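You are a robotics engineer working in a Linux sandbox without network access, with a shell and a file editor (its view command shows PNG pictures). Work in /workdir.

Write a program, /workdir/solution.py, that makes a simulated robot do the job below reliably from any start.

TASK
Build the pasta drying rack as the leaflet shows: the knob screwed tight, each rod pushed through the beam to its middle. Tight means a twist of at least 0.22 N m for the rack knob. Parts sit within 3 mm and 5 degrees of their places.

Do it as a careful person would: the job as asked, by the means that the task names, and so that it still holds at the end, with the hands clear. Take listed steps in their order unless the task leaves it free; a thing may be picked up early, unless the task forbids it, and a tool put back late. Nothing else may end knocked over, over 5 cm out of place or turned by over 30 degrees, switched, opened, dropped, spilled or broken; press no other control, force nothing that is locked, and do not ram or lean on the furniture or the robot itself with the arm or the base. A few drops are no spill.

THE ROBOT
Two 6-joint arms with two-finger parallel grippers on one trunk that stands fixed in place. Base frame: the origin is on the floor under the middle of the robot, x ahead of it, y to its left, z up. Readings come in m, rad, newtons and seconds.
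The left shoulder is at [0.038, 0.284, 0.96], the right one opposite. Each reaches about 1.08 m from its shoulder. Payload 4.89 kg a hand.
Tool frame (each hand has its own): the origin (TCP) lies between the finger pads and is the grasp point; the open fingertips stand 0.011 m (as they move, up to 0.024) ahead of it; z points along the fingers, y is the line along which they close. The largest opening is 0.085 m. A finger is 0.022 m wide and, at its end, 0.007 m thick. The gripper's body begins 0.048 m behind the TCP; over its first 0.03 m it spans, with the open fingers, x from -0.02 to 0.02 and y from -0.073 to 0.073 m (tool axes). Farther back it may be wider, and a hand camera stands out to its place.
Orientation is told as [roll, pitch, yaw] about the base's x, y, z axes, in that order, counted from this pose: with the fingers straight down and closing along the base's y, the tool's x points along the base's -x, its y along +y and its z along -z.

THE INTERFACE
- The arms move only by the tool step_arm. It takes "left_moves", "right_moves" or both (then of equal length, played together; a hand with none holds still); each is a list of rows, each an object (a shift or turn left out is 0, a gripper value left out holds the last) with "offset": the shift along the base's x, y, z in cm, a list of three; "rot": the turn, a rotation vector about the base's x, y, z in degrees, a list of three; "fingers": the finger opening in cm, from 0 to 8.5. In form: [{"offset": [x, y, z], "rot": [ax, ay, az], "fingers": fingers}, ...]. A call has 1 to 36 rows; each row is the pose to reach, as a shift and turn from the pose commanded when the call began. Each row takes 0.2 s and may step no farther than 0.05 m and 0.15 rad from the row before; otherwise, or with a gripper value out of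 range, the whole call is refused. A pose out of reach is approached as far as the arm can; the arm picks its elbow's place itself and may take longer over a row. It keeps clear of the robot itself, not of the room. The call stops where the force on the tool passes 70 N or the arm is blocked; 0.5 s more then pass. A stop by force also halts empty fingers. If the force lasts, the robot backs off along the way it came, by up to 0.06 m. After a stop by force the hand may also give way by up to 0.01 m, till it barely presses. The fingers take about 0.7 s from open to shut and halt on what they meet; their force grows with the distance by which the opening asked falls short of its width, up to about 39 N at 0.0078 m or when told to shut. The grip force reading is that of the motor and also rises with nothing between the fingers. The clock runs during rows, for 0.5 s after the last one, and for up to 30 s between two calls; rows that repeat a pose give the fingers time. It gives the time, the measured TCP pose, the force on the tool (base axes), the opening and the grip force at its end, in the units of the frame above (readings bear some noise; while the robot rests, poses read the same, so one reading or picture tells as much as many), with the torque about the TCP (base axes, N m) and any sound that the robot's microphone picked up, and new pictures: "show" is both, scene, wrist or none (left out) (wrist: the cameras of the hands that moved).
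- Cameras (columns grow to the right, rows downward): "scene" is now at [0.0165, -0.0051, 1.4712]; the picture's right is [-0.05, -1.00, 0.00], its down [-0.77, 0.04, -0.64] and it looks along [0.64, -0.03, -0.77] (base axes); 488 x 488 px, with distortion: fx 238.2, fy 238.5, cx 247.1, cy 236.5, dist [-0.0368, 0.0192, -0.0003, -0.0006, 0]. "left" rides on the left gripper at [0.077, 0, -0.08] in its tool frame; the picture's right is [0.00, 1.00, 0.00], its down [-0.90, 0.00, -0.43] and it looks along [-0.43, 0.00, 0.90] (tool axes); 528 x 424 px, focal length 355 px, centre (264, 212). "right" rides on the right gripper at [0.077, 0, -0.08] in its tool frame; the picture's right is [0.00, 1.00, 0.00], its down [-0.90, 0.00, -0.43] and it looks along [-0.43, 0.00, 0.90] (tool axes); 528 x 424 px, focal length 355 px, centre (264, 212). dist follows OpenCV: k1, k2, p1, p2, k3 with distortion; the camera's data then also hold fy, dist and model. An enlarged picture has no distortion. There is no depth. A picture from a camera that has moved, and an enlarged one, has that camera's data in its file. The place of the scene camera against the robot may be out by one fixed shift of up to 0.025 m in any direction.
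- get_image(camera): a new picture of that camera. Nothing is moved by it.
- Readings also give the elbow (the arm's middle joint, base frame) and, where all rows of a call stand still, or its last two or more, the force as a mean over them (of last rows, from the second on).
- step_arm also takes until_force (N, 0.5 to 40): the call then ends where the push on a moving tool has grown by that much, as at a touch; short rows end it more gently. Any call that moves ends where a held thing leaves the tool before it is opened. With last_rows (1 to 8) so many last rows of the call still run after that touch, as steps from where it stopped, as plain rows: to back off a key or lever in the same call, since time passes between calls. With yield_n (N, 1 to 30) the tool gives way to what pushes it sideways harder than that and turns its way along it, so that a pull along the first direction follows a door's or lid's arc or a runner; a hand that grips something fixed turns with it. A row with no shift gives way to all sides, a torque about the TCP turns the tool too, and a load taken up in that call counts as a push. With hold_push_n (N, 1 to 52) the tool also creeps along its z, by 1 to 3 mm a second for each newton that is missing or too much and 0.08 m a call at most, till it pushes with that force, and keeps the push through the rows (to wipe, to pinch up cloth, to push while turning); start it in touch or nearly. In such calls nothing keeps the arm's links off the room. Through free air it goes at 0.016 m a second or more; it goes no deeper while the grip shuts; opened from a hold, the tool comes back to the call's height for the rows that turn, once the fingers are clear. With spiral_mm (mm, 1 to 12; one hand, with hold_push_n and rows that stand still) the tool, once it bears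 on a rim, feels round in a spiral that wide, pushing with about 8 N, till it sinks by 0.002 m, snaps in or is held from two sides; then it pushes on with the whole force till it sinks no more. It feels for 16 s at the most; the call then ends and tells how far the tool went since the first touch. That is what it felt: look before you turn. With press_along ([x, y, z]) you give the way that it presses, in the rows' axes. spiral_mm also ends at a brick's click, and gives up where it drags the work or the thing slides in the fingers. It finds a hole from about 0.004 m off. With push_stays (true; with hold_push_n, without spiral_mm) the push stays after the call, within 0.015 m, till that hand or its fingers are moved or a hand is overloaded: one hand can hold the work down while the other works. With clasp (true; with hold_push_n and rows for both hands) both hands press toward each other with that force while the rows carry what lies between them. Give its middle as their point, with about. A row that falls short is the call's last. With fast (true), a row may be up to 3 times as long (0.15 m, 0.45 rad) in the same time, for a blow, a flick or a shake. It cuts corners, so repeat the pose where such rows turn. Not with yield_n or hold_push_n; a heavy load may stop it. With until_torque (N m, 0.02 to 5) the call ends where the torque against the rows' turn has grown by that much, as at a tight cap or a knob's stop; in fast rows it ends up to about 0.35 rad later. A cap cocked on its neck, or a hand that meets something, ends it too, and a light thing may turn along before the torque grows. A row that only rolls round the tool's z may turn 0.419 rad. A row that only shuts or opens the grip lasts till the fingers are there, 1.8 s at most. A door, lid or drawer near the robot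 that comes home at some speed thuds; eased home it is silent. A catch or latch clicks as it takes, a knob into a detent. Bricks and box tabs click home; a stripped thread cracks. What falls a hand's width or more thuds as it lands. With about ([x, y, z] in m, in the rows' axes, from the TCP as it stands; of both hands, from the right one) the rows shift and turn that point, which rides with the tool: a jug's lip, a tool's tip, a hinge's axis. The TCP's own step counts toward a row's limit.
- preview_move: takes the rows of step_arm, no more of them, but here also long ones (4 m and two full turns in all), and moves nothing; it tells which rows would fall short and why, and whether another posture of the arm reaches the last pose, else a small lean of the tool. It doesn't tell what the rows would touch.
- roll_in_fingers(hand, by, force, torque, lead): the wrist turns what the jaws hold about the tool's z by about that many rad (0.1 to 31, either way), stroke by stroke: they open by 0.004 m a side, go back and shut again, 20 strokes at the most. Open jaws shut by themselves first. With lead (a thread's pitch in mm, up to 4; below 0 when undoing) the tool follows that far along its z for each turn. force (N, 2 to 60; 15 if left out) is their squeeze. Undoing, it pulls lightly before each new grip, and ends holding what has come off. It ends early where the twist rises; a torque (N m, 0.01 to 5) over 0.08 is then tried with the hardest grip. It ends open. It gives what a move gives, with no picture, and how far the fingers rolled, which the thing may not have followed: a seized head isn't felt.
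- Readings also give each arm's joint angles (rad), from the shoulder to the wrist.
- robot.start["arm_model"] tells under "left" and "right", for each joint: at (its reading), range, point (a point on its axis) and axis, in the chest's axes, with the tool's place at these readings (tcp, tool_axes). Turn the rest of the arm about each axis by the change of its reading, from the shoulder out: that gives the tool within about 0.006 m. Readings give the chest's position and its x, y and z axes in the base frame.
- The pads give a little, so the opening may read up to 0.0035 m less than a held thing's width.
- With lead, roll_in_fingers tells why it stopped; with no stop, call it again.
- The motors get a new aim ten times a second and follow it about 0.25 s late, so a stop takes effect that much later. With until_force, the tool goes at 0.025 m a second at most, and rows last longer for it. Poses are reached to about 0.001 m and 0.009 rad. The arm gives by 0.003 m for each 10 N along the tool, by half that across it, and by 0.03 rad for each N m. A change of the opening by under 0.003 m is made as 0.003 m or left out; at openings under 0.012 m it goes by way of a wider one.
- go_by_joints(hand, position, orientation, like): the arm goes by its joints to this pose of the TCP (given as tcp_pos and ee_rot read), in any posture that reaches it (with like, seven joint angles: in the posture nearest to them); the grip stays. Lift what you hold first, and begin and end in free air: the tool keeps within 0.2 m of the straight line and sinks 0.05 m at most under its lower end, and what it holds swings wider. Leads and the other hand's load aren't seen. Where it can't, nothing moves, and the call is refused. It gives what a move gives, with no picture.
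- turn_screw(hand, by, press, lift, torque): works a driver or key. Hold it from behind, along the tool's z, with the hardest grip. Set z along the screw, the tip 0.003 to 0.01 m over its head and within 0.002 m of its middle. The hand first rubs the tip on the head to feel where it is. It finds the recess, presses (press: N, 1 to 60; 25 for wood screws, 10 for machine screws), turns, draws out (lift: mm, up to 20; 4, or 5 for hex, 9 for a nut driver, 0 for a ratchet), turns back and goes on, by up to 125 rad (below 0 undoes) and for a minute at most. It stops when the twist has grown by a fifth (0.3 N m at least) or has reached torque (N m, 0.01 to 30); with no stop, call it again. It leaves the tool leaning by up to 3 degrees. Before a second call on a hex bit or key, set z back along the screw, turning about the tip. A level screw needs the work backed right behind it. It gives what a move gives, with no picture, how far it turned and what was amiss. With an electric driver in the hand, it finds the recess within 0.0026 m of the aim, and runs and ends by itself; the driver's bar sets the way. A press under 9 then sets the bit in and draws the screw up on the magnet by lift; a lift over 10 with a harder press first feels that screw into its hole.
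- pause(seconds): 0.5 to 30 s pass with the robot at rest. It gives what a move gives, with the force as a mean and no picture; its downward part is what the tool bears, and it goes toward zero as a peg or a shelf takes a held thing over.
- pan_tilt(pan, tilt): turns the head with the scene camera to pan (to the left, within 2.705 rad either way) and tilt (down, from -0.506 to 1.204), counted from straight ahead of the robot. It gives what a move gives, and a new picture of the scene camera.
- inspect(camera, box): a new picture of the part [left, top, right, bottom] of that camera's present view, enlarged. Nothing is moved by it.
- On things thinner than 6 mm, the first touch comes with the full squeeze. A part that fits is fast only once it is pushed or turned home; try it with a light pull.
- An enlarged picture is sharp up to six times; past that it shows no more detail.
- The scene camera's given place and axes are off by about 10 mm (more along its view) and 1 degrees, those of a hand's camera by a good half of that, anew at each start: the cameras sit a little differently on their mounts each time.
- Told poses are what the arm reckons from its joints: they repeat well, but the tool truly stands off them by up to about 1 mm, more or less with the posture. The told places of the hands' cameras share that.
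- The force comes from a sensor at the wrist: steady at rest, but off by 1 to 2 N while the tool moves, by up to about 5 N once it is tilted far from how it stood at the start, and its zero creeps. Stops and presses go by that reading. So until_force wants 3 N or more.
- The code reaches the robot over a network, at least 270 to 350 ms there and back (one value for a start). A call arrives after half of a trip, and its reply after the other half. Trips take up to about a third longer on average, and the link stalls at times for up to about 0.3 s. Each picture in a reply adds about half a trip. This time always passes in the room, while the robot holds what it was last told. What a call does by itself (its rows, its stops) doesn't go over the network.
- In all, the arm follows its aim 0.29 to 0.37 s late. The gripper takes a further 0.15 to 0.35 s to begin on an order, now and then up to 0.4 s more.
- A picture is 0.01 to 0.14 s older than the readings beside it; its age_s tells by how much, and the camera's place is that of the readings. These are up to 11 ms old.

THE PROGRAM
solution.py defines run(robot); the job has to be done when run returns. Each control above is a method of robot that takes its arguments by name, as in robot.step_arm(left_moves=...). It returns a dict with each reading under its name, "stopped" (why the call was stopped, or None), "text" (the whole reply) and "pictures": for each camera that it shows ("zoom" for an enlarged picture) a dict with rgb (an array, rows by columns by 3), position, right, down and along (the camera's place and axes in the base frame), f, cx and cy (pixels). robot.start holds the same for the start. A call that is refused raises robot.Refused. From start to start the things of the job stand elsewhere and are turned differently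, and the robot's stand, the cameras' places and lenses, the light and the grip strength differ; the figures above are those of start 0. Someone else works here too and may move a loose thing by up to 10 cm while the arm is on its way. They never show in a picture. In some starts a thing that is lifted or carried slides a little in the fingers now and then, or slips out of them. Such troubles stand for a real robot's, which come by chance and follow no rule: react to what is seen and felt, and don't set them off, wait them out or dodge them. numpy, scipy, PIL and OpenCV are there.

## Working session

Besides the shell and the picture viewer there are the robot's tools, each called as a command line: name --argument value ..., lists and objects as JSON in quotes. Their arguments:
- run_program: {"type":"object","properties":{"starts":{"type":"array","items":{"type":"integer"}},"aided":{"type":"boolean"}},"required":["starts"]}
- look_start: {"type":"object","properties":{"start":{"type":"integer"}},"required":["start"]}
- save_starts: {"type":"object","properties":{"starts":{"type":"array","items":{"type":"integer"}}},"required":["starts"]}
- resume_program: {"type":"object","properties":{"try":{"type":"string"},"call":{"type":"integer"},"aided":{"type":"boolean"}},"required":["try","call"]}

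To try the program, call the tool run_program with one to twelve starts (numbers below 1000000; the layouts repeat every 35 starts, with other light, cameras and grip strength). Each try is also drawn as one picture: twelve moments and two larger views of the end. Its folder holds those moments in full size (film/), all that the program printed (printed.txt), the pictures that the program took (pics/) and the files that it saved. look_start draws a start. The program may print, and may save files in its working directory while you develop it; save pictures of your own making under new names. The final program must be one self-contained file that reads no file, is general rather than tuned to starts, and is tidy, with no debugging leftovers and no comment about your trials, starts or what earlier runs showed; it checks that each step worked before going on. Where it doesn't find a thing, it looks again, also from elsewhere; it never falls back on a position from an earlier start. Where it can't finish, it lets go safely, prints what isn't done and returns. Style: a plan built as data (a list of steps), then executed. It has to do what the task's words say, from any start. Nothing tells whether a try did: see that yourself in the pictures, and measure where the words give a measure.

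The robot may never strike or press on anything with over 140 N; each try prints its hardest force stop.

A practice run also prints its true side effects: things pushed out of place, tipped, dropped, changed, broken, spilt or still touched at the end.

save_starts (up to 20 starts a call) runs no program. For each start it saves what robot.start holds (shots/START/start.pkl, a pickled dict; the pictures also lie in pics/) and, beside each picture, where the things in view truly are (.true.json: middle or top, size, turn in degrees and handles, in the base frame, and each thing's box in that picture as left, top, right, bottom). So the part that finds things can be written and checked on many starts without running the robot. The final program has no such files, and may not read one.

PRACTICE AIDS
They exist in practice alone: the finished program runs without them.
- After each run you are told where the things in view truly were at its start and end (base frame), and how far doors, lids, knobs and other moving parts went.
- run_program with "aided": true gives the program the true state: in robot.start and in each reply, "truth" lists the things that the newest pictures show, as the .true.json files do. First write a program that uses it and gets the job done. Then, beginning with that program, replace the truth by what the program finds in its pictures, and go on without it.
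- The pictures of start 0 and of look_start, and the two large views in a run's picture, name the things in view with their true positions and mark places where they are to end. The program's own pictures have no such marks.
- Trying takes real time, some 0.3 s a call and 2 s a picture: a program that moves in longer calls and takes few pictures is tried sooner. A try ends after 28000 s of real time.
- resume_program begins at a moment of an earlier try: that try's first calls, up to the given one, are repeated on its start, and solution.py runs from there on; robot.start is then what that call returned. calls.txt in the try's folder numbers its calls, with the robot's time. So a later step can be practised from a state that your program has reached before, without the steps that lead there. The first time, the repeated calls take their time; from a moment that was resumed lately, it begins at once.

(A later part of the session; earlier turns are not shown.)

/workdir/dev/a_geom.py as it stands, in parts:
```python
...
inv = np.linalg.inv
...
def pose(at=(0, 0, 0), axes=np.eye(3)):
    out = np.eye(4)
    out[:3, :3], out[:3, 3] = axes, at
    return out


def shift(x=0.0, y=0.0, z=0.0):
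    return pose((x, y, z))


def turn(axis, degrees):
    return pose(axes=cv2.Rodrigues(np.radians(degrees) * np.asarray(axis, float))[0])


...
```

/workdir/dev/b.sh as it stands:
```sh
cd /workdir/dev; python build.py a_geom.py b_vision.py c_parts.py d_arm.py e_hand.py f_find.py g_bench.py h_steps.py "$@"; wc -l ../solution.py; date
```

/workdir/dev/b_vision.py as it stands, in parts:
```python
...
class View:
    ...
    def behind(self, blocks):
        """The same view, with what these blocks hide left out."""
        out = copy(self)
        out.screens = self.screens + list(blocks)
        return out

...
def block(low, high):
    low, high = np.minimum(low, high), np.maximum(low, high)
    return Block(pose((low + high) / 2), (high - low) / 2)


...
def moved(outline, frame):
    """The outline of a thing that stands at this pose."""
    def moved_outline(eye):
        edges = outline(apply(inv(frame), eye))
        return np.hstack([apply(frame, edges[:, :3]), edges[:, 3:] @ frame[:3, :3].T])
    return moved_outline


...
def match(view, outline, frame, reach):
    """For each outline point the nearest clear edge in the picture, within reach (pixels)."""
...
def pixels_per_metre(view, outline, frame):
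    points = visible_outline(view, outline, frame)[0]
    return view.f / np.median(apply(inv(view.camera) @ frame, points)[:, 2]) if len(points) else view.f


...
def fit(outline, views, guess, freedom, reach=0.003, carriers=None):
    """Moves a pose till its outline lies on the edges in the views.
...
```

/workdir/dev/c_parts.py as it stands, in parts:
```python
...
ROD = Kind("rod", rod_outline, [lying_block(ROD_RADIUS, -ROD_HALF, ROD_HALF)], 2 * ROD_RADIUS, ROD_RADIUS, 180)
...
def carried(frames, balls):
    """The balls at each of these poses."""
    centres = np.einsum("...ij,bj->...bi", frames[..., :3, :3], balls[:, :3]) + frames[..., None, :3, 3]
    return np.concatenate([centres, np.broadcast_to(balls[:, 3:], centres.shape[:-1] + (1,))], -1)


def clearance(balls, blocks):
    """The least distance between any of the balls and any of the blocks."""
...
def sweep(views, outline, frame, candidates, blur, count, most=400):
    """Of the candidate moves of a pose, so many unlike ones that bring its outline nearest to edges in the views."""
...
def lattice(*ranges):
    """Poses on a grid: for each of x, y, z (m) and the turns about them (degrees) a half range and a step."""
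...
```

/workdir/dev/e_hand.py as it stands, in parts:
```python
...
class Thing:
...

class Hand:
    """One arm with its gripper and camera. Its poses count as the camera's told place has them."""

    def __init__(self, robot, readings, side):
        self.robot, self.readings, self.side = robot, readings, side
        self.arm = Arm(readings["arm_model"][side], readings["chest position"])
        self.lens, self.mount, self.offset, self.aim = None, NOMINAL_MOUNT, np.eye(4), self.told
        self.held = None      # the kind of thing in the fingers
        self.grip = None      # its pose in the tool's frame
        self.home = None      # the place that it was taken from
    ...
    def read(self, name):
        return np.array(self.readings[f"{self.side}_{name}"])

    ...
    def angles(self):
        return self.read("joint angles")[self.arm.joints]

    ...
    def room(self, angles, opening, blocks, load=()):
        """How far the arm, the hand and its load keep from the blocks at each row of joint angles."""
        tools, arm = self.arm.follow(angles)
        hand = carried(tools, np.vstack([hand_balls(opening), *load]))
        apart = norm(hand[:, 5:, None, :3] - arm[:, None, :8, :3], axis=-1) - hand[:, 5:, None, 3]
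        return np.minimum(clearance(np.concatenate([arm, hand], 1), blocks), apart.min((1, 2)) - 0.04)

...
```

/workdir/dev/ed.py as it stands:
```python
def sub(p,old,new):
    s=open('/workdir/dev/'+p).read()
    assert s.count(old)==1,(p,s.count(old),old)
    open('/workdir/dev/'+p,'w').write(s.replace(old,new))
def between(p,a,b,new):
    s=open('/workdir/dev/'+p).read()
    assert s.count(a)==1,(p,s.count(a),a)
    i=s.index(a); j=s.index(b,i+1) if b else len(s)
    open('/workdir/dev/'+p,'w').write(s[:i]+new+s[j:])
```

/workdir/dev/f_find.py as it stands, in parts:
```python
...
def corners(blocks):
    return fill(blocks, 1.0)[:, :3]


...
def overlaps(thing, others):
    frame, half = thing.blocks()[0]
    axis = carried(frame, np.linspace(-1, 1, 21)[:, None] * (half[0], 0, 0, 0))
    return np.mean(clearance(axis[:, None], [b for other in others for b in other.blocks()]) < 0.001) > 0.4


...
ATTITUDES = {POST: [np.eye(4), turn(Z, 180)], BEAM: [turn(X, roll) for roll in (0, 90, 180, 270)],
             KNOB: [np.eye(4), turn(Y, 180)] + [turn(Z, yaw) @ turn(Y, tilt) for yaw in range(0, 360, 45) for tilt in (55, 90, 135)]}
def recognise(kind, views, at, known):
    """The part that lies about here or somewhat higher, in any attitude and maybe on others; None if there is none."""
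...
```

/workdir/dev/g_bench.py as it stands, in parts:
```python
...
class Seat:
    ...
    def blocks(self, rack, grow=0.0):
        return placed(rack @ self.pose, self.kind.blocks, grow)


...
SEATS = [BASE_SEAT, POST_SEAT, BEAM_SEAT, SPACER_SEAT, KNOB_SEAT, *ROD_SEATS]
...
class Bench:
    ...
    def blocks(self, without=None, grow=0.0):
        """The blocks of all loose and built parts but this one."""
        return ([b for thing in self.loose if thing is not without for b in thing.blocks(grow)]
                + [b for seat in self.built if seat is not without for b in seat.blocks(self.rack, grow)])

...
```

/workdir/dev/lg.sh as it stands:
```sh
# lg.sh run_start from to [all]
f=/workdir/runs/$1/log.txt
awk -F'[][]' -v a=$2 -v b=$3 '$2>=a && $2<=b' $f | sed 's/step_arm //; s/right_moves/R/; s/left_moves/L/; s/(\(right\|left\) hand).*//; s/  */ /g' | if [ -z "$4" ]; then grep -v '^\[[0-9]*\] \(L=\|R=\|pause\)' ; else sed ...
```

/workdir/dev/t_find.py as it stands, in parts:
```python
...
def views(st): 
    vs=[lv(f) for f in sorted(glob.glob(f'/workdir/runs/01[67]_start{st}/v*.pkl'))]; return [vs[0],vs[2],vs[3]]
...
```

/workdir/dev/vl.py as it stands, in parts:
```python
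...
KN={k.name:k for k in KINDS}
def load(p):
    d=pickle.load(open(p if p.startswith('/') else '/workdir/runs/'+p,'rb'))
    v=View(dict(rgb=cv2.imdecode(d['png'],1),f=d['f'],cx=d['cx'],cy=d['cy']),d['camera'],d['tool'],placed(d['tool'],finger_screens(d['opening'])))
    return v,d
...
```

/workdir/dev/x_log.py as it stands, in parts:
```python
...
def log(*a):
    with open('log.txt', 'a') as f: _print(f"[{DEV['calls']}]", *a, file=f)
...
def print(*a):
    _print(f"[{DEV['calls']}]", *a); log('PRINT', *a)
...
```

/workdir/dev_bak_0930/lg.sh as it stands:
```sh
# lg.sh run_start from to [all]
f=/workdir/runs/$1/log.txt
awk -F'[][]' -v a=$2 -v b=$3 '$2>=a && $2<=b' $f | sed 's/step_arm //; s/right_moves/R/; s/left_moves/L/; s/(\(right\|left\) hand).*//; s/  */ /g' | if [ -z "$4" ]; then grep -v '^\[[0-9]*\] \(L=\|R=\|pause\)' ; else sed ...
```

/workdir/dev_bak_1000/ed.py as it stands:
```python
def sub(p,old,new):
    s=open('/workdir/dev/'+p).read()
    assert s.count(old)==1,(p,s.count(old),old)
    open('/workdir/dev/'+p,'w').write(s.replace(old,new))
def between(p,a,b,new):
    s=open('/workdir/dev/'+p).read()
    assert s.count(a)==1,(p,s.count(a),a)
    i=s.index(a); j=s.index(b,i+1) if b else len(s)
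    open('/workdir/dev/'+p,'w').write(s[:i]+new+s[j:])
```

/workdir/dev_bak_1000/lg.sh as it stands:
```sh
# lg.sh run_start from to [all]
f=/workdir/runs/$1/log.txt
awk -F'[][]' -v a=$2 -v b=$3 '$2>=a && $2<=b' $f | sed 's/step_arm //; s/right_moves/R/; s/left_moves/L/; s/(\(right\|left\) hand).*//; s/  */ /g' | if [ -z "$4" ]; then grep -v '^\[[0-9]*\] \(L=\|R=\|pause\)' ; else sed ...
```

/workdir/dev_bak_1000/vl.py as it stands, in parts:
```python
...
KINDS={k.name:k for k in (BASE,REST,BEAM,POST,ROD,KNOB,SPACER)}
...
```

```bash
cd /workdir/dev; export OMP_NUM_THREADS=1 OPENBLAS_NUM_THREADS=1; cat > /tmp/e3.py <<'EOF'
import sys; sys.path.insert(0,'/workdir/dev')
from ed import *
between('f_find.py', "def recognise(", None, '''def recognise(kind, views, at, known):
    """The part that lies about here or somewhat higher, in any attitude and maybe on others; None if there is none."""
    at = at @ kind.blocks[0].frame
    spread = (0.024, 0.008), (0.015, 0.003), (0.024, 0.004), None, (12, 2), (4, 2)
    moves = shift(z=0.02) @ (lattice(*spread) if kind.period else lattice((0.021, 0.003), (0.021, 0.003), spread[2]))
    core = np.linspace(-0.8, 0.8, 5)[:, None] * (kind.blocks[0].half[0] * bool(kind.period), 0, 0, 0)
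    moves = moves[clearance(carried(at @ moves, core), [b for thing in known for b in thing.blocks()]) > 0.001]
    freedom = (0.005, 0.003, 0.003, 5 * (kind is not ROD), 2, 2) if kind.period else (0.003, 0.003, 0.003, 12, 12, 12)
    blur = np.clip(0.001 * pixels_per_metre(views[0], kind.outline, at), 1.5, 8)
    fits = []
    for attitude in ATTITUDES.get(kind, [np.eye(4)]) if len(moves) else []:
        own = attitude @ inv(kind.blocks[0].frame)
        for start in sweep(views, moved(kind.outline, own), at, moves, blur, 8 if kind is ROD else 4 if kind.period else 2, 120):
            fitted = fit(moved(kind.outline, own), views, start, freedom, 0.003)
            backed = fitted.support > 0.75 or kind is ROD and fitted.quality > 0.6
            if backed and fitted.count > 60 and not overlaps(Thing(kind, fitted.pose @ own), known):
                fits.append(fitted._replace(pose=fitted.pose @ own))
    return Thing(kind, max(fits, key=lambda f: f.support + f.weakest).pose) if fits else None
''')
EOF
python /tmp/e3.py; cat > t_r11.py <<'EOF'
"""replays every examine of the given runs"""
from vl import *
import re
for run in sys.argv[1:]:
    lines=open(f'/workdir/runs/{run}/log.txt').read().split('\n')
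    vs=sorted(int(re.findall(r'v(\d+)',p)[-1]) for p in glob.glob(f'/workdir/runs/{run}/v*.pkl'))
    for l in lines:
        m=re.match(r'\[(\d+)\] +examine \S+_examine_(\S+) at \[(.*?)\] (\S+) -> (.*)',l)
        if not m: continue
        k=int(m[1]); kind=[q for q in KINDS if q.name.startswith(m[2])][0] if m[2]!='rod' else ROD
        two=[load(f'{run}/v{n:03d}.pkl') for n in [n for n in vs if n<=k][-2:]]
        d=two[0][1]; known=[Thing(KN[n],p) for n,p in d['loose']]+[Thing(SEATS[i].kind,d['rack']@SEATS[i].pose) for i in d['built']]
        at=pose(np.array(m[3].split(),float))@turn(Z,float(m[4]))@inv(kind.blocks[0].frame)
        tall=[x for t in known for x in t.blocks() if corners([x])[:,2].max()>at[2,3]+0.1]
        t0=time.time(); t=recognise(kind,[v.behind(tall) for v,_ in two],at,known)
        print(run,k,kind.name,m[3],m[4],'| old',m[5][14:42] or None,'| new',t and (t.blocks()[0].frame[:3,3],t.pose[:3,2]),'%.0fs'%(time.time()-t0),flush=True)
EOF
(python t_r11.py 026_start5 026_start9 026_start4 > /tmp/o1.txt & python t_r11.py 025_start0 025_start3 025_start12 026_start7 > /tmp/o2.txt; wait); cat /tmp/o1.txt /tmp/o2.txt | sed 's/array//g; s/  */ /g' | cut -c1-160
```

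```text
026_start5 67 knob 0.826 0.199 0.752 0 | old [0.8227, 0.1981, 0.7557]), ' | new (([0.823, 0.198, 0.756]), ([ 0.828, -0.561, -0.004])) 6s
026_start5 94 knob 0.799 0.243 0.752 0 | old [0.8 , 0.2426, 0.7555]), ' | new (([0.8 , 0.243, 0.755]), ([-1. , 0.002, 0.006])) 5s
026_start5 209 spacer ring 0.758 0.061 1.009 -16 | old None | new None 0s
026_start5 213 spacer ring 0.701 0.348 0.743 0 | old [0.7022, 0.3479, 0.7434]), ' | new (([0.702, 0.348, 0.743]), ([0.003, 0.008, 1. ])) 0s
026_start5 320 rod 1.077 -0.184 0.755 71 | old None | new None 1s
026_start5 326 rod 0.762 -0.039 0.743 50 | old None | new (([ 0.764, -0.037, 0.764]), ([0.002, 0.002, 1. ])) 1s
026_start5 331 rod 0.792 -0.027 0.743 40 | old None | new None 1s
026_start5 335 rod 0.768 -0.006 0.743 60 | old None | new None 1s
026_start5 343 rod 0.768 0.024 0.743 70 | old None | new None 1s
026_start5 358 rod 0.753 -0.015 0.743 63 | old None | new None 1s
026_start5 365 rod 0.759 0.033 0.743 75 | old None | new None 1s
026_start5 383 rod 1.068 -0.185 0.755 72 | old None | new None 1s
026_start5 389 rod 0.762 -0.039 0.743 50 | old None | new (([ 0.764, -0.037, 0.764]), ([0.002, 0.002, 1. ])) 1s
026_start5 394 rod 0.792 -0.027 0.743 40 | old None | new None 1s
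026_start5 398 rod 0.768 -0.006 0.743 60 | old None | new None 1s
026_start5 406 rod 0.768 0.024 0.743 70 | old None | new None 1s
026_start5 421 rod 0.753 -0.015 0.743 63 | old None | new None 1s
026_start5 428 rod 0.759 0.033 0.743 75 | old None | new None 1s
026_start5 446 rod 1.066 -0.185 0.755 72 | old None | new None 1s
026_start5 452 rod 0.762 -0.039 0.743 50 | old None | new (([ 0.764, -0.037, 0.764]), ([0.001, 0.002, 1. ])) 1s
026_start5 457 rod 0.792 -0.027 0.743 40 | old None | new None 1s
026_start5 461 rod 0.768 -0.006 0.743 60 | old None | new None 1s
026_start5 469 rod 0.768 0.024 0.743 70 | old None | new None 1s
026_start5 484 rod 0.753 -0.015 0.743 63 | old None | new None 1s
026_start5 491 rod 0.759 0.033 0.743 75 | old None | new None 1s
026_start5 509 rod 1.078 -0.183 0.755 72 | old None | new None 1s
026_start5 515 rod 0.762 -0.039 0.743 50 | old None | new (([ 0.764, -0.037, 0.764]), ([0.002, 0.002, 1. ])) 1s
026_start5 520 rod 0.792 -0.027 0.743 40 | old None | new None 1s
026_start5 524 rod 0.768 -0.006 0.743 60 | old None | new None 1s
026_start5 532 rod 0.768 0.024 0.743 70 | old None | new None 1s
026_start5 547 rod 0.753 -0.015 0.743 63 | old None | new None 1s
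026_start5 552 rod 0.759 0.033 0.743 75 | old None | new None 1s
026_start5 568 rod 1.077 -0.184 0.755 72 | old None | new None 1s
026_start5 574 rod 0.762 -0.039 0.743 50 | old None | new (([ 0.764, -0.037, 0.764]), ([0.002, 0.002, 1. ])) 1s
026_start5 579 rod 0.792 -0.027 0.743 40 | old None | new None 1s
026_start5 584 rod 0.771 -0.003 0.743 60 | old None | new None 1s
026_start5 591 rod 0.768 0.024 0.743 70 | old None | new None 1s
026_start5 607 rod 0.756 -0.012 0.743 63 | old None | new None 1s
026_start5 614 rod 0.759 0.033 0.743 75 | old None | new None 1s
026_start9 48 beam 0.928 0.16 0.754 -1 | old [0.928 , 0.1598, 0.7545]), ' | new (([0.928, 0.16 , 0.754]), ([0., 0., 1.])) 4s
026_start9 83 beam 0.906 0.162 0.754 121 | old [0.9074, 0.161 , 0.7523]), ' | new (([0.907, 0.161, 0.752]), ([-0.85 , -0.526, -0.006])) 4s
026_start9 111 beam 0.937 0.148 0.754 105 | old [0.9375, 0.1472, 0.7543]), ' | new (([0.937, 0.147, 0.754]), ([-0.009, -0.004, 1. ])) 4s
026_start9 212 knob 0.76 0.061 1.028 -16 | old None | new None 6s
026_start9 216 knob 0.763 0.334 0.753 0 | old [0.7632, 0.3324, 0.7533]), ' | new (([0.763, 0.332, 0.753]), ([-0.006, -0.006, 1. ])) 6s
026_start9 323 rod 0.882 -0.081 0.744 5 | old [ 0.8812, -0.0846, 0.7445]) | new (([ 0.881, -0.085, 0.744]), ([-0.002, -0.001, 1. ])) 1s
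026_start4 64 post 0.845 0.09 0.75 -10 | old [0.8459, 0.0905, 0.7512]), ' | new (([0.846, 0.09 , 0.751]), ([ 0. , -0.003, 1. ])) 2s
026_start4 98 post 0.86 0.104 0.75 17 | old [0.86 , 0.1052, 0.7514]), ' | new (([0.86 , 0.105, 0.751]), ([-0.001, 0.009, 1. ])) 2s
026_start4 133 base 0.769 0.036 0.749 39 | old [0.7688, 0.0371, 0.7486]), ' | new (([0.769, 0.037, 0.749]), ([-0.001, 0.001, 1. ])) 1s
026_start4 216 knob 0.769 0.036 1.028 -21 | old None | new None 6s
026_start4 220 knob 0.892 0.198 0.752 0 | old [0.8945, 0.1998, 0.7535]), ' | new (([0.894, 0.2 , 0.754]), ([ 0.003, 0. , -1. ])) 6s
026_start4 245 knob 0.769 0.036 1.028 -21 | old None | new None 6s
026_start4 249 knob 0.707 0.36 0.752 0 | old [0.7088, 0.3592, 0.757 ]), ' | new (([0.709, 0.359, 0.757]), ([-0.864, 0.504, 0.007])) 6s
025_start0 50 beam 0.769 0.283 0.754 138 | old [0.7684, 0.2798, 0.76 ]), ' | new (([0.768, 0.28 , 0.76 ]), ([-0.029, 0.023, 0.999])) 4s
025_start0 69 beam 0.744 0.37 0.754 141 | old [0.7445, 0.3705, 0.7546]), ' | new (([0.745, 0.37 , 0.755]), ([-0.002, -0.004, 1. ])) 4s
025_start0 117 base 0.765 0.024 0.749 51 | old [0.7666, 0.022 , 0.7496]), ' | new (([0.767, 0.022, 0.75 ]), ([-0.001, 0.002, 1. ])) 1s
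025_start0 288 rod 0.731 -0.244 0.744 55 | old [ 0.7324, -0.2443, 0.7452]) | new (([ 0.732, -0.244, 0.745]), ([0.001, 0.001, 1. ])) 1s
025_start3 78 knob 0.77 0.28 0.752 0 | old [0.7717, 0.2819, 0.7528]), ' | new (([0.772, 0.282, 0.753]), ([ 0.004, 0.003, -1. ])) 5s
025_start3 105 post 0.813 0.114 0.751 11 | old [0.8212, 0.1137, 0.7511]), ' | new (([0.815, 0.113, 0.751]), ([0.003, 0.007, 1. ])) 2s
025_start3 111 knob 0.738 0.272 0.752 0 | old [0.739 , 0.2704, 0.7565]), ' | new (([0.739, 0.27 , 0.756]), ([-0.502, -0.865, 0.002])) 6s
025_start3 170 base 0.775 0.04 0.747 31 | old [0.7774, 0.038 , 0.7488]), ' | new (([0.777, 0.038, 0.749]), ([ 0.003, -0.001, 1. ])) 1s
025_start12 139 spacer ring 0.759 0.059 1.008 -15 | old None | new None 0s
025_start12 144 spacer ring 0.843 0.179 0.744 0 | old [0.8437, 0.1802, 0.7432]), ' | new (([0.844, 0.18 , 0.743]), ([-0.006, -0.007, 1. ])) 0s
025_start12 185 knob 0.759 0.059 1.027 -15 | old None | new None 6s
025_start12 190 knob 0.867 0.096 0.753 0 | old None | new None 6s
025_start12 195 knob 0.882 -0.693 0.753 0 | old None | new None 6s
025_start12 199 knob 0.999 -0.69 0.753 0 | old None | new None 6s
025_start12 205 knob 0.753 0.105 0.753 0 | old None | new (([0.754, 0.093, 0.789]), ([-0.009, -0.012, -1. ])) 6s
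025_start12 218 knob 0.777 -0.075 0.753 0 | old None | new None 6s
025_start12 222 knob 0.789 -0.06 0.753 0 | old None | new None 6s
025_start12 228 knob 0.873 0.024 0.753 0 | old None | new None 6s
025_start12 241 knob 0.759 0.059 1.027 -15 | old None | new None 6s
025_start12 245 knob 0.999 -0.687 0.753 0 | old None | new None 6s
025_start12 249 knob 0.885 -0.693 0.753 0 | old None | new None 6s
025_start12 254 knob 0.867 0.096 0.753 0 | old None | new None 6s
025_start12 259 knob 0.942 -0.69 0.753 0 | old None | new None 6s
025_start12 273 knob 0.78 -0.072 0.753 0 | old None | new None 6s
025_start12 279 knob 0.876 0.024 0.753 0 | old None | new None 6s
025_start12 284 knob 0.792 -0.057 0.753 0 | old None | new None 6s
025_start12 296 knob 0.759 0.059 1.027 -15 | old None | new None 6s
025_start12 301 knob 0.888 -0.693 0.753 0 | old None | new None 6s
025_start12 306 knob 0.756 0.108 0.753 0 | old [0.7543, 0.0927, 0.7884]), ' | new (([0.754, 0.093, 0.788]), ([-0.005, -0.008, -1. ])) 6s
025_start12 333 knob 0.759 0.059 1.027 -15 | old None | new None 6s
025_start12 338 knob 0.706 0.268 0.753 0 | old [0.7097, 0.2695, 0.7566]), ' | new (([0.71 , 0.269, 0.757]), ([-1. , -0.001, 0.006])) 6s
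025_start12 381 knob 0.759 0.059 1.027 -15 | old None | new None 6s
025_start12 386 knob 0.734 0.349 0.753 0 | old [0.7361, 0.3501, 0.7523]), ' | new (([0.736, 0.35 , 0.752]), ([-0.005, 0.001, 1. ])) 6s
025_start12 468 rod 0.808 -0.241 0.756 152 | old [ 0.8125, -0.2403, 0.7599]) | new (([ 0.813, -0.24 , 0.76 ]), ([-0.112, 0.058, 0.992])) 1s
026_start7 54 post 0.974 0.278 0.751 68 | old [0.9741, 0.2775, 0.7515]), ' | new (([0.974, 0.278, 0.752]), ([-0.017, 0.008, 1. ])) 2s
026_start7 156 beam 0.804 0.107 0.989 -55 | old None | new None 4s
026_start7 161 beam 0.831 0.408 0.754 168 | old [0.8309, 0.4072, 0.7531]), ' | new (([0.831, 0.407, 0.753]), ([-0.178, -0.984, -0.007])) 4s
026_start7 189 beam 0.804 0.107 0.989 -55 | old None | new None 4s
026_start7 194 beam 0.968 0.33 0.754 91 | old [0.9677, 0.3307, 0.7552]), ' | new (([0.968, 0.331, 0.755]), ([-0.005, 0.001, 1. ])) 4s
026_start7 216 beam 0.804 0.107 0.989 -55 | old None | new None 4s
026_start7 222 beam 1.007 0.331 0.754 92 | old [1.0075, 0.3307, 0.7543]), ' | new (([1.008, 0.331, 0.754]), ([-0.004, 0. , 1. ])) 4s
026_start7 401 rod 0.838 -0.305 0.744 125 | old [ 0.8362, -0.3055, 0.7531]) | new (([ 0.836, -0.305, 0.753]), ([-0.043, 0.063, 0.997])) 1s
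```

```bash
cd /workdir/dev; W=330 sh lg.sh 026_start5 547 557 all; grep -n 'fell short\|was stopped' ../runs/02[4-6]_start*/printed.txt
```

```text
[547] examine f547_127_examine_rod at [ 0.753 -0.015 0.743] 63 -> None
[548] R=16 t 1663.2 at [ 0.7735 -0.05 0.8294] F [ 0.6 -0.6 -0.6] o 0.0851 0.1 
[550] R=26 t 1670.8 at [0.6187 0.0244 1.0587] F [ 0.8 -0.1 -0.1] o 0.0851 0.1 
[551] R=15 t 1674.7 at [0.7019 0.0529 0.847 ] F [-0.1 0.3 1. ] o 0.0851 0.1 
[552] examine f552_128_examine_rod at [0.759 0.033 0.743] 75 -> None
[552] PRINT find the parts: not to be found: rod
[552] STEP free the hands t 1674.7
[552] STEP find the parts t 1674.7
[553] R=26 t 1684.0 at [ 0.0851 -0.2991 0.9216] F [ 0.1 0.1 -0.2] o 0.0851 0.1 right hand out of reach, approached as far as the arm can: row 23 (row 23: the arm would meet the robot's body; short by 0.016 m and 0.035 rad)
[553] PRINT find the parts: the right arm was stopped on its way: fell short
[553] STEP free the hands t 1684.0
[553] STEP find the parts t 1684.0
[554] R=25 t 1689.9 at [ 0.7602 -0.3299 1.1403] F [-0.1 0.4 -0.3] o 0.0851 0.0 
[556] R=14 t 1694.0 at [ 0.5 -0.5504 1.1003] F [ 0.2 0. -0.2] o 0.0851 0.1 
[557] L=14 t 1697.7 at [0.7608 0.3317 1.1395] F [-0.4 -0.7 -0.6] o 0.0851 0.1 
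../runs/026_start5/printed.txt:8:[553] find the parts: the right arm was stopped on its way: fell short
```

```bash
cd /workdir/dev; export OMP_NUM_THREADS=1 OPENBLAS_NUM_THREADS=1; cat > /tmp/e4.py <<'EOF'
import sys; sys.path.insert(0,'/workdir/dev')
from ed import *
sub('e_hand.py', '''        """How far the arm, the hand and its load keep from the blocks at each row of joint angles."""''',
 '''        """How far arm, hand and load keep from the blocks and from the robot itself at each row of joint angles."""''')
sub('e_hand.py', "        return np.minimum(clearance(np.concatenate([arm, hand], 1), blocks), apart.min((1, 2)) - 0.04)",
"""        return np.min([clearance(np.concatenate([arm, hand], 1), blocks), apart.min((1, 2)) - 0.04, clearance(hand, [TRUNK])], 0)""")
sub('e_hand.py', "class Hand:\n", "TRUNK = block((-0.3, -0.36, 0), (0.2, 0.36, 1.6))\n\n\nclass Hand:\n")
EOF
python /tmp/e4.py; cp -r /workdir/dev /workdir/dev_bak_1310; sh b.sh x_log.py; cat dry.py | head -30; time python dry.py 0 1 2 2>&1 | tail -12
```

```text
2209 ../solution.py
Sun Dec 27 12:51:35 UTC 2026
"""Runs the program against a perfect kinematic robot without pictures, on the surveyed layouts."""
import sys,os,pickle,time,traceback
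G={}; exec(compile(''.join(open(f'/workdir/dev/{f}.py').read() for f in 'a_geom b_vision c_parts d_arm e_hand f_find g_bench h_steps'.split()),'sol','exec'),G); globals().update(G)
np.set_printoptions(precision=3,suppress=True,linewidth=170)
KN={k.name:k for k in KINDS}
class Fake:
    class Refused(Exception): pass
    def __init__(s,rd):
        s.start=rd; s.rd=dict(rd); s.arm={h:Arm(rd['arm_model'][h],rd['chest position']) for h in('left','right')}
        s.T={h:pose(rd[h+'_tcp_pos'],Rotation.from_euler('xyz',rd[h+'_ee_rot']).as_matrix())@DOWN for h in s.arm}
        s.t=0; s.pics=0; s.width=0; s.tq=0; s.notes=[]; s.floor=None; s.least=9
    def reply(s,**k):
        for h,T in s.T.items():
            s.rd[h+'_tcp_pos']=T[:3,3].tolist(); s.rd[h+'_ee_rot']=Rotation.from_matrix((T@DOWN)[:3,:3]).as_euler('xyz').tolist()
            s.rd[h+'_joint angles']=np.insert(s.arm[h].solve([T])[0][0],2,0).tolist(); s.rd[h+'_torque']=[0,0,s.tq]; s.rd[h+'_mean force']=[0,0,0]
        s.t+=0.85
        return {**s.rd,'stopped':None,'text':'',**k}
    def step_arm(s,**kw):
        for h in s.T:
            T0=s.T[h]; assert len(kw.get(h+'_moves',[]))<=36
            for r in kw.get(h+'_moves',[]):
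                T=pose(T0[:3,3]+np.array(r.get('offset',[0,0,0]))/100,cv2.Rodrigues(np.radians(r.get('rot',[0.,0,0])))[0]@T0[:3,:3])
                d,a=gap(T,s.T[h]); assert d<0.05 and a<8.59,(d,a)
                s.t+=max(0.2,d/0.025 if 'until_force' in kw else 0)
                if 'hold_push_n' in kw: s.tq+=a*0.01
                q,ok=s.arm[h].solve([T])
                if not ok[0]: s.notes.append(f'OUT OF REACH {h} {T[:3,3]} {q}')
                s.least=min(s.least,q[0,2])
                s.T[h]=T
                if 'fingers' in r: s.rd[h+'_opening']=r['fingers']/100 or (0.024 if h=='left' and T[2,2]>-0.3 else s.width)
0 t828 pics89 cpu6 elbow0.51 site (0.76 0.06 -45) beam:l0>(0.83 0.30 0) post:l0>(0.97 0.39 165) knob:l0>(0.92 0.21 0) base:l0>(0.76 0.06 -45) r32 r33 r32 r33 r32 r33 r32 r33 r32!24 r33 r33!24 r33
1 t882 pics92 cpu8 elbow0.34 site (0.80 0.11 -55) beam:l0>(0.86 0.33 0) post:l0>(0.71 -0.27 89) knob:l0>(0.86 0.42 0) spac:l0>(0.77 0.42 0) base:r14>(0.81 0.10 35) r32 r33 r32 r33 r32 r33 r32 r33 r32!24 r33 r32!24
2 t895 pics89 cpu7 elbow0.43 site (0.82 0.15 -45) beam:l0>(0.89 0.33 -29) post:l0>(0.99 0.36 150) knob:l0>(0.74 -0.12 0) base:r27>(0.82 0.15 45) r32 r33 r32 r33 r32 r33 r32 r33 r32!24 r33 r32!24 r33
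real	0m24.072s
user	0m23.899s
sys	0m0.164s
```

run_program --starts '[70,71,73,76,78,81,83,84,85,86,88,89]' --aided true

```text
start 70: the program ran to its end; ended at 1091 s after 412 calls; force stops 0; side effects: none; picture: runs/027_start70/film.png
truly, at the start (base frame, m): pasta rack base middle [0.76, -0.093, 0.758], turned -21.0 degrees; rack post middle [0.839, 0.074, 0.752], turned -92.0 degrees; rack beam middle [0.704, 0.267, 0.755], turned 105.0 degrees; spacer ring middle [0.847, 0.204, 0.744], turned -158.0 degrees; drying rod middle [0.841, -0.351, 0.757], turned -25.0 degrees; drying rod middle [0.877, -0.368, 0.757], turned -25.0 degrees; drying rod middle [0.914, -0.385, 0.757], turned -25.0 degrees; drying rod middle [0.95, -0.403, 0.757], turned -25.0 degrees; drying rod middle [0.986, -0.42, 0.757], turned -25.0 degrees; drying rod middle [1.022, -0.437, 0.757], turned -25.0 degrees; rack knob middle [0.796, 0.165, 0.753], turned -165.0 degrees
truly, at the end (base frame, m): pasta rack base middle [0.762, 0.06, 0.758], turned -45.0 degrees; rack post middle [0.762, 0.06, 0.884], turned -136.0 degrees; rack beam middle [0.762, 0.06, 0.99], turned 134.0 degrees; spacer ring middle [0.762, 0.059, 1.009], turned -173.0 degrees; drying rod middle [0.847, -0.026, 0.991], turned -46.0 degrees; drying rod middle [0.791, 0.032, 0.991], turned -46.0 degrees; drying rod middle [0.735, 0.089, 0.991], turned -46.0 degrees; drying rod middle [0.819, 0.003, 0.991], turned -46.0 degrees; drying rod middle [0.707, 0.118, 0.991], turned -46.0 degrees; drying rod middle [0.679, 0.146, 0.991], turned 134.0 degrees; rack knob middle [0.762, 0.06, 1.027], turned 175.0 degrees
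[63] clear the site: the fingers missed the knob
[412] The rack is built.

start 71: the program ran to its end; ended at 1167 s after 452 calls; force stops 0; side effects: none; picture: runs/027_start71/film.png
truly, at the start (base frame, m): pasta rack base middle [0.904, -0.128, 0.758], turned 7.0 degrees; rack post middle [0.878, 0.055, 0.752], turned -88.0 degrees; rack beam middle [0.844, 0.122, 0.755], turned -5.0 degrees; spacer ring middle [0.763, 0.229, 0.744], turned -43.0 degrees; drying rod middle [0.809, -0.446, 0.757], turned 23.0 degrees; drying rod middle [0.845, -0.43, 0.757], turned 23.0 degrees; drying rod middle [0.882, -0.415, 0.757], turned 23.0 degrees; drying rod middle [0.919, -0.399, 0.757], turned 23.0 degrees; drying rod middle [0.956, -0.384, 0.757], turned 23.0 degrees; drying rod middle [0.993, -0.368, 0.757], turned 23.0 degrees; rack knob middle [0.861, 0.244, 0.753], turned -83.0 degrees
truly, at the end (base frame, m): pasta rack base middle [0.821, 0.151, 0.758], turned 45.0 degrees; rack post middle [0.821, 0.151, 0.884], turned -136.0 degrees; rack beam middle [0.822, 0.151, 0.99], turned -47.0 degrees; spacer ring middle [0.822, 0.15, 1.009], turned -46.0 degrees; drying rod middle [0.905, 0.064, 0.991], turned 133.0 degrees; drying rod middle [0.85, 0.122, 0.991], turned 133.0 degrees; drying rod middle [0.795, 0.18, 0.991], turned 133.0 degrees; drying rod middle [0.876, 0.092, 0.991], turned 133.0 degrees; drying rod middle [0.768, 0.21, 0.991], turned 133.0 degrees; drying rod middle [0.741, 0.239, 0.991], turned 133.0 degrees; rack knob middle [0.821, 0.151, 1.027], turned -133.0 degrees
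[39] clear the site: the beam slipped out of the fingers
[452] The rack is built.

start 73: the program ran to its end; ended at 1096 s after 407 calls; force stops 0; side effects: none; picture: runs/027_start73/film.png
truly, at the start (base frame, m): pasta rack base middle [0.821, -0.024, 0.758], turned 85.0 degrees; rack post middle [0.912, 0.132, 0.752], turned -79.0 degrees; rack beam middle [0.791, 0.391, 0.755], turned -5.0 degrees; spacer ring middle [0.905, 0.303, 0.744], turned -42.0 degrees; drying rod middle [0.751, -0.354, 0.757], turned 0.0 degrees; drying rod middle [0.791, -0.354, 0.757], turned 0.0 degrees; drying rod middle [0.831, -0.355, 0.757], turned 0.0 degrees; drying rod middle [0.871, -0.355, 0.757], turned 0.0 degrees; drying rod middle [0.911, -0.355, 0.757], turned 0.0 degrees; drying rod middle [0.951, -0.355, 0.757], turned 0.0 degrees; rack knob middle [0.794, 0.214, 0.753], turned -133.0 degrees
truly, at the end (base frame, m): pasta rack base middle [0.762, 0.062, 0.758], turned 135.0 degrees; rack post middle [0.762, 0.062, 0.884], turned -136.0 degrees; rack beam middle [0.763, 0.063, 0.99], turned -46.0 degrees; spacer ring middle [0.763, 0.063, 1.009], turned -58.0 degrees; drying rod middle [0.846, -0.023, 0.991], turned 134.0 degrees; drying rod middle [0.818, 0.005, 0.991], turned 134.0 degrees; drying rod middle [0.735, 0.091, 0.991], turned 134.0 degrees; drying rod middle [0.791, 0.034, 0.991], turned 134.0 degrees; drying rod middle [0.708, 0.121, 0.991], turned -46.0 degrees; drying rod middle [0.679, 0.149, 0.991], turned 134.0 degrees; rack knob middle [0.762, 0.062, 1.027], turned -167.0 degrees
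[407] The rack is built.

start 76: the program ran to its end; ended at 1116 s after 401 calls; force stops 0; side effects: none; picture: runs/027_start76/film.png
truly, at the start (base frame, m): pasta rack base middle [0.85, -0.059, 0.758], turned 139.0 degrees; rack post middle [0.808, 0.145, 0.752], turned -85.0 degrees; rack beam middle [0.776, 0.201, 0.755], turned -2.0 degrees; spacer ring middle [0.955, 0.216, 0.744], turned -16.0 degrees; drying rod middle [0.867, -0.39, 0.757], turned 21.0 degrees; drying rod middle [0.905, -0.376, 0.757], turned 21.0 degrees; drying rod middle [0.942, -0.362, 0.757], turned 21.0 degrees; drying rod middle [0.98, -0.348, 0.757], turned 21.0 degrees; drying rod middle [1.017, -0.334, 0.757], turned 21.0 degrees; drying rod middle [1.055, -0.32, 0.757], turned 21.0 degrees; rack knob middle [0.815, 0.325, 0.753], turned 175.0 degrees; rod rest middle [0.961, -0.355, 0.748], turned -69.0 degrees
truly, at the end (base frame, m): pasta rack base middle [0.777, 0.063, 0.758], turned 135.0 degrees; rack post middle [0.777, 0.063, 0.884], turned -136.0 degrees; rack beam middle [0.777, 0.063, 0.99], turned -46.0 degrees; spacer ring middle [0.777, 0.064, 1.009], turned -33.0 degrees; drying rod middle [0.86, -0.024, 0.991], turned 133.0 degrees; drying rod middle [0.804, 0.033, 0.991], turned 133.0 degrees; drying rod middle [0.75, 0.093, 0.991], turned 133.0 degrees; drying rod middle [0.831, 0.004, 0.991], turned 133.0 degrees; drying rod middle [0.722, 0.121, 0.991], turned -46.0 degrees; drying rod middle [0.694, 0.15, 0.991], turned -46.0 degrees; rack knob middle [0.777, 0.063, 1.027], turned 140.0 degrees
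[401] The rack is built.

start 78: the program ran to its end; ended at 1141 s after 415 calls; force stops 0; side effects: none; picture: runs/027_start78/film.png
truly, at the start (base frame, m): pasta rack base middle [0.822, -0.031, 0.758], turned -83.0 degrees; rack post middle [0.885, 0.121, 0.752], turned -91.0 degrees; rack beam middle [0.795, 0.297, 0.755], turned 98.0 degrees; drying rod middle [0.71, -0.377, 0.757], turned 7.0 degrees; drying rod middle [0.749, -0.372, 0.757], turned 7.0 degrees; drying rod middle [0.789, -0.367, 0.757], turned 7.0 degrees; drying rod middle [0.829, -0.362, 0.757], turned 7.0 degrees; drying rod middle [0.868, -0.357, 0.757], turned 7.0 degrees; drying rod middle [0.908, -0.352, 0.757], turned 7.0 degrees; rack knob middle [0.715, 0.343, 0.753], turned 103.0 degrees; rod rest middle [0.809, -0.365, 0.748], turned -83.0 degrees
truly, at the end (base frame, m): pasta rack base middle [0.759, 0.059, 0.758], turned -45.0 degrees; rack post middle [0.759, 0.059, 0.884], turned -136.0 degrees; rack beam middle [0.759, 0.059, 0.99], turned 134.0 degrees; spacer ring middle [0.759, 0.059, 1.009], turned -46.0 degrees; drying rod middle [0.676, 0.145, 0.991], turned 134.0 degrees; drying rod middle [0.788, 0.031, 0.991], turned 134.0 degrees; drying rod middle [0.704, 0.117, 0.991], turned 134.0 degrees; drying rod middle [0.815, 0.002, 0.991], turned 134.0 degrees; drying rod middle [0.731, 0.088, 0.991], turned 134.0 degrees; drying rod middle [0.843, -0.027, 0.991], turned 134.0 degrees; rack knob middle [0.759, 0.059, 1.027], turned 66.0 degrees
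[415] The rack is built.

start 81: the program ran to its end; ended at 991 s after 383 calls; force stops 0; side effects: none; picture: runs/027_start81/film.png
truly, at the start (base frame, m): pasta rack base middle [0.789, -0.003, 0.758], turned 63.0 degrees; rack post middle [0.841, 0.158, 0.752], turned -90.0 degrees; rack beam middle [0.844, 0.23, 0.755], turned 172.0 degrees; spacer ring middle [1.005, 0.045, 0.744], turned -158.0 degrees; drying rod middle [0.792, -0.296, 0.757], turned -6.0 degrees; drying rod middle [0.832, -0.3, 0.757], turned -6.0 degrees; drying rod middle [0.872, -0.304, 0.757], turned -6.0 degrees; drying rod middle [0.911, -0.308, 0.757], turned -6.0 degrees; drying rod middle [0.951, -0.312, 0.757], turned -6.0 degrees; drying rod middle [0.991, -0.316, 0.757], turned -6.0 degrees; rack knob middle [0.775, 0.348, 0.753], turned -53.0 degrees; rod rest middle [0.892, -0.306, 0.748], turned -96.0 degrees
truly, at the end (base frame, m): pasta rack base middle [0.761, 0.06, 0.758], turned 44.0 degrees; rack post middle [0.761, 0.06, 0.884], turned -137.0 degrees; rack beam middle [0.761, 0.06, 0.99], turned 132.0 degrees; spacer ring middle [0.762, 0.06, 1.009], turned -177.0 degrees; drying rod middle [0.841, -0.029, 0.991], turned -48.0 degrees; drying rod middle [0.708, 0.119, 0.991], turned -49.0 degrees; drying rod middle [0.815, 0.0, 0.991], turned -48.0 degrees; drying rod middle [0.787, 0.03, 0.991], turned -48.0 degrees; drying rod middle [0.734, 0.09, 0.991], turned -48.0 degrees; drying rod middle [0.681, 0.149, 0.991], turned 133.0 degrees; rack knob middle [0.761, 0.06, 1.027], turned -89.0 degrees
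[383] The rack is built.

start 83: the program ran to its end; ended at 1036 s after 385 calls; force stops 0; side effects: none; picture: runs/027_start83/film.png
truly, at the start (base frame, m): pasta rack base middle [0.893, -0.079, 0.758], turned -99.0 degrees; rack post middle [0.84, 0.091, 0.752], turned -101.0 degrees; rack beam middle [0.93, 0.377, 0.755], turned 84.0 degrees; spacer ring middle [0.842, 0.223, 0.744], turned -17.0 degrees; drying rod middle [0.702, -0.382, 0.757], turned 11.0 degrees; drying rod middle [0.741, -0.374, 0.757], turned 11.0 degrees; drying rod middle [0.78, -0.367, 0.757], turned 11.0 degrees; drying rod middle [0.82, -0.359, 0.757], turned 11.0 degrees; drying rod middle [0.859, -0.352, 0.757], turned 11.0 degrees; drying rod middle [0.898, -0.344, 0.757], turned 11.0 degrees; rack knob middle [0.687, 0.183, 0.753], turned -97.0 degrees; rod rest middle [0.8, -0.363, 0.748], turned -79.0 degrees
truly, at the end (base frame, m): pasta rack base middle [0.757, 0.056, 0.758], turned -46.0 degrees; rack post middle [0.757, 0.056, 0.884], turned -136.0 degrees; rack beam middle [0.756, 0.056, 0.99], turned -46.0 degrees; spacer ring middle [0.757, 0.056, 1.009], turned -34.0 degrees; drying rod middle [0.84, -0.03, 0.991], turned 134.0 degrees; drying rod middle [0.784, 0.027, 0.991], turned 134.0 degrees; drying rod middle [0.729, 0.085, 0.991], turned 134.0 degrees; drying rod middle [0.813, -0.001, 0.991], turned 134.0 degrees; drying rod middle [0.702, 0.115, 0.991], turned 134.0 degrees; drying rod middle [0.673, 0.143, 0.991], turned -46.0 degrees; rack knob middle [0.757, 0.056, 1.027], turned -124.0 degrees
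[385] The rack is built.

start 84: the program ran to its end; ended at 1112 s after 413 calls; force stops 0; side effects: none; picture: runs/027_start84/film.png
truly, at the start (base frame, m): pasta rack base middle [0.9, -0.003, 0.758], turned 55.0 degrees; rack post middle [0.877, 0.187, 0.752], turned -78.0 degrees; rack beam middle [0.785, 0.43, 0.755], turned 26.0 degrees; spacer ring middle [0.666, 0.256, 0.744], turned 93.0 degrees; drying rod middle [0.688, -0.316, 0.757], turned -5.0 degrees; drying rod middle [0.728, -0.319, 0.757], turned -5.0 degrees; drying rod middle [0.768, -0.323, 0.757], turned -5.0 degrees; drying rod middle [0.808, -0.326, 0.757], turned -5.0 degrees; drying rod middle [0.848, -0.329, 0.757], turned -5.0 degrees; drying rod middle [0.887, -0.332, 0.757], turned -5.0 degrees; rack knob middle [0.71, -0.018, 0.753], turned 101.0 degrees; rod rest middle [0.788, -0.324, 0.748], turned -95.0 degrees
truly, at the end (base frame, m): pasta rack base middle [0.762, 0.06, 0.758], turned 45.0 degrees; rack post middle [0.762, 0.06, 0.884], turned -137.0 degrees; rack beam middle [0.763, 0.06, 0.99], turned -47.0 degrees; spacer ring middle [0.762, 0.06, 1.009], turned 74.0 degrees; drying rod middle [0.682, 0.148, 0.991], turned -48.0 degrees; drying rod middle [0.71, 0.12, 0.991], turned -48.0 degrees; drying rod middle [0.816, 0.0, 0.991], turned -48.0 degrees; drying rod middle [0.736, 0.09, 0.991], turned -48.0 degrees; drying rod middle [0.79, 0.031, 0.991], turned -48.0 degrees; drying rod middle [0.844, -0.028, 0.991], turned -47.0 degrees; rack knob middle [0.762, 0.06, 1.027], turned 82.0 degrees
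[305] push the first outer rod to its middle: the rod slipped out of the fingers
[413] The rack is built.

start 85: the program ran to its end; ended at 1141 s after 415 calls; force stops 0; side effects: none; picture: runs/027_start85/film.png
truly, at the start (base frame, m): pasta rack base middle [0.867, -0.024, 0.758], turned 85.0 degrees; rack post middle [0.844, 0.123, 0.752], turned -89.0 degrees; rack beam middle [0.878, 0.22, 0.755], turned -13.0 degrees; spacer ring middle [0.676, 0.212, 0.744], turned 4.0 degrees; drying rod middle [0.724, -0.381, 0.757], turned 15.0 degrees; drying rod middle [0.763, -0.37, 0.757], turned 15.0 degrees; drying rod middle [0.801, -0.36, 0.757], turned 15.0 degrees; drying rod middle [0.84, -0.349, 0.757], turned 15.0 degrees; drying rod middle [0.878, -0.338, 0.757], turned 15.0 degrees; drying rod middle [0.917, -0.328, 0.757], turned 15.0 degrees; rack knob middle [0.823, 0.354, 0.753], turned 49.0 degrees
truly, at the end (base frame, m): pasta rack base middle [0.762, 0.062, 0.758], turned 45.0 degrees; rack post middle [0.762, 0.063, 0.884], turned -136.0 degrees; rack beam middle [0.762, 0.063, 0.99], turned -47.0 degrees; spacer ring middle [0.762, 0.063, 1.009], turned 160.0 degrees; drying rod middle [0.844, -0.024, 0.991], turned 133.0 degrees; drying rod middle [0.79, 0.034, 0.991], turned 133.0 degrees; drying rod middle [0.735, 0.091, 0.991], turned 133.0 degrees; drying rod middle [0.817, 0.005, 0.991], turned 134.0 degrees; drying rod middle [0.708, 0.121, 0.991], turned 133.0 degrees; drying rod middle [0.68, 0.15, 0.991], turned 134.0 degrees; rack knob middle [0.762, 0.063, 1.027], turned 15.0 degrees
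[56] set the base on the site: the base slipped out of the fingers
[133] put the spacer ring on the stud: the spacer ring slipped out of the fingers
[415] The rack is built.

start 86: the program ran to its end; ended at 1179 s after 430 calls; force stops 0; side effects: none; picture: runs/027_start86/film.png
truly, at the start (base frame, m): pasta rack base middle [0.856, 0.065, 0.758], turned -3.0 degrees; rack post middle [0.905, 0.222, 0.752], turned -90.0 degrees; rack beam middle [0.85, 0.294, 0.755], turned -7.0 degrees; spacer ring middle [1.036, 0.398, 0.744], turned -57.0 degrees; drying rod middle [0.816, -0.291, 0.757], turned 28.0 degrees; drying rod middle [0.852, -0.272, 0.757], turned 28.0 degrees; drying rod middle [0.887, -0.254, 0.757], turned 28.0 degrees; drying rod middle [0.922, -0.235, 0.757], turned 28.0 degrees; drying rod middle [0.958, -0.216, 0.757], turned 28.0 degrees; drying rod middle [0.993, -0.197, 0.757], turned 28.0 degrees; rack knob middle [0.714, 0.097, 0.753], turned -27.0 degrees
truly, at the end (base frame, m): pasta rack base middle [0.818, 0.15, 0.758], turned -45.0 degrees; rack post middle [0.818, 0.15, 0.884], turned -136.0 degrees; rack beam middle [0.818, 0.15, 0.99], turned -47.0 degrees; spacer ring middle [0.819, 0.151, 1.009], turned -77.0 degrees; drying rod middle [0.901, 0.063, 0.991], turned 133.0 degrees; drying rod middle [0.846, 0.122, 0.991], turned 133.0 degrees; drying rod middle [0.792, 0.181, 0.991], turned 134.0 degrees; drying rod middle [0.874, 0.093, 0.991], turned 133.0 degrees; drying rod middle [0.765, 0.21, 0.991], turned 133.0 degrees; drying rod middle [0.736, 0.237, 0.991], turned -47.0 degrees; rack knob middle [0.818, 0.15, 1.027], turned -52.0 degrees
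[132] put the spacer ring on the stud: the spacer ring slipped out of the fingers
[430] The rack is built.

start 88: the program ran to its end; ended at 1134 s after 407 calls; force stops 0; side effects: none; picture: runs/027_start88/film.png
truly, at the start (base frame, m): pasta rack base middle [0.913, -0.153, 0.758], turned 158.0 degrees; rack post middle [0.875, 0.001, 0.752], turned -89.0 degrees; rack beam middle [0.94, 0.096, 0.755], turned 0.0 degrees; spacer ring middle [0.766, 0.052, 0.744], turned 162.0 degrees; drying rod middle [0.754, -0.483, 0.757], turned 22.0 degrees; drying rod middle [0.791, -0.468, 0.757], turned 22.0 degrees; drying rod middle [0.828, -0.452, 0.757], turned 22.0 degrees; drying rod middle [0.865, -0.437, 0.757], turned 22.0 degrees; drying rod middle [0.902, -0.422, 0.757], turned 22.0 degrees; drying rod middle [0.939, -0.407, 0.757], turned 22.0 degrees; rack knob middle [0.895, 0.268, 0.753], turned 72.0 degrees; rod rest middle [0.847, -0.445, 0.748], turned -68.0 degrees
truly, at the end (base frame, m): pasta rack base middle [0.807, 0.105, 0.758], turned -145.0 degrees; rack post middle [0.807, 0.105, 0.884], turned -146.0 degrees; rack beam middle [0.806, 0.105, 0.99], turned -56.0 degrees; spacer ring middle [0.807, 0.105, 1.009], turned 136.0 degrees; drying rod middle [0.874, 0.006, 0.991], turned 124.0 degrees; drying rod middle [0.829, 0.073, 0.991], turned 124.0 degrees; drying rod middle [0.785, 0.14, 0.991], turned 124.0 degrees; drying rod middle [0.851, 0.039, 0.991], turned 124.0 degrees; drying rod middle [0.763, 0.172, 0.991], turned 124.0 degrees; drying rod middle [0.74, 0.205, 0.991], turned 124.0 degrees; rack knob middle [0.807, 0.105, 1.027], turned 25.0 degrees
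[407] The rack is built.

start 89: the program ran to its end; ended at 1104 s after 395 calls; force stops 0; side effects: none; picture: runs/027_start89/film.png
truly, at the start (base frame, m): pasta rack base middle [0.827, -0.058, 0.758], turned -3.0 degrees; rack post middle [0.822, 0.08, 0.752], turned -93.0 degrees; rack beam middle [0.823, 0.157, 0.755], turned 1.0 degrees; spacer ring middle [0.834, 0.204, 0.744], turned -71.0 degrees; drying rod middle [0.682, -0.367, 0.757], turned -2.0 degrees; drying rod middle [0.722, -0.369, 0.757], turned -2.0 degrees; drying rod middle [0.762, -0.37, 0.757], turned -2.0 degrees; drying rod middle [0.802, -0.371, 0.757], turned -2.0 degrees; drying rod middle [0.842, -0.373, 0.757], turned -2.0 degrees; drying rod middle [0.882, -0.374, 0.757], turned -2.0 degrees; rack knob middle [0.801, 0.294, 0.753], turned 48.0 degrees; rod rest middle [0.783, -0.371, 0.748], turned -92.0 degrees
truly, at the end (base frame, m): pasta rack base middle [0.76, 0.062, 0.758], turned 45.0 degrees; rack post middle [0.76, 0.062, 0.884], turned -137.0 degrees; rack beam middle [0.761, 0.062, 0.99], turned -47.0 degrees; spacer ring middle [0.76, 0.062, 1.009], turned -28.0 degrees; drying rod middle [0.68, 0.151, 0.991], turned 133.0 degrees; drying rod middle [0.707, 0.122, 0.991], turned 133.0 degrees; drying rod middle [0.814, 0.003, 0.991], turned 133.0 degrees; drying rod middle [0.733, 0.092, 0.991], turned 133.0 degrees; drying rod middle [0.787, 0.032, 0.991], turned 133.0 degrees; drying rod middle [0.842, -0.026, 0.991], turned 132.0 degrees; rack knob middle [0.76, 0.062, 1.027], turned 17.0 degrees
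[37] clear the site: the fingers met something on their way to the beam
[395] The rack is built.
```

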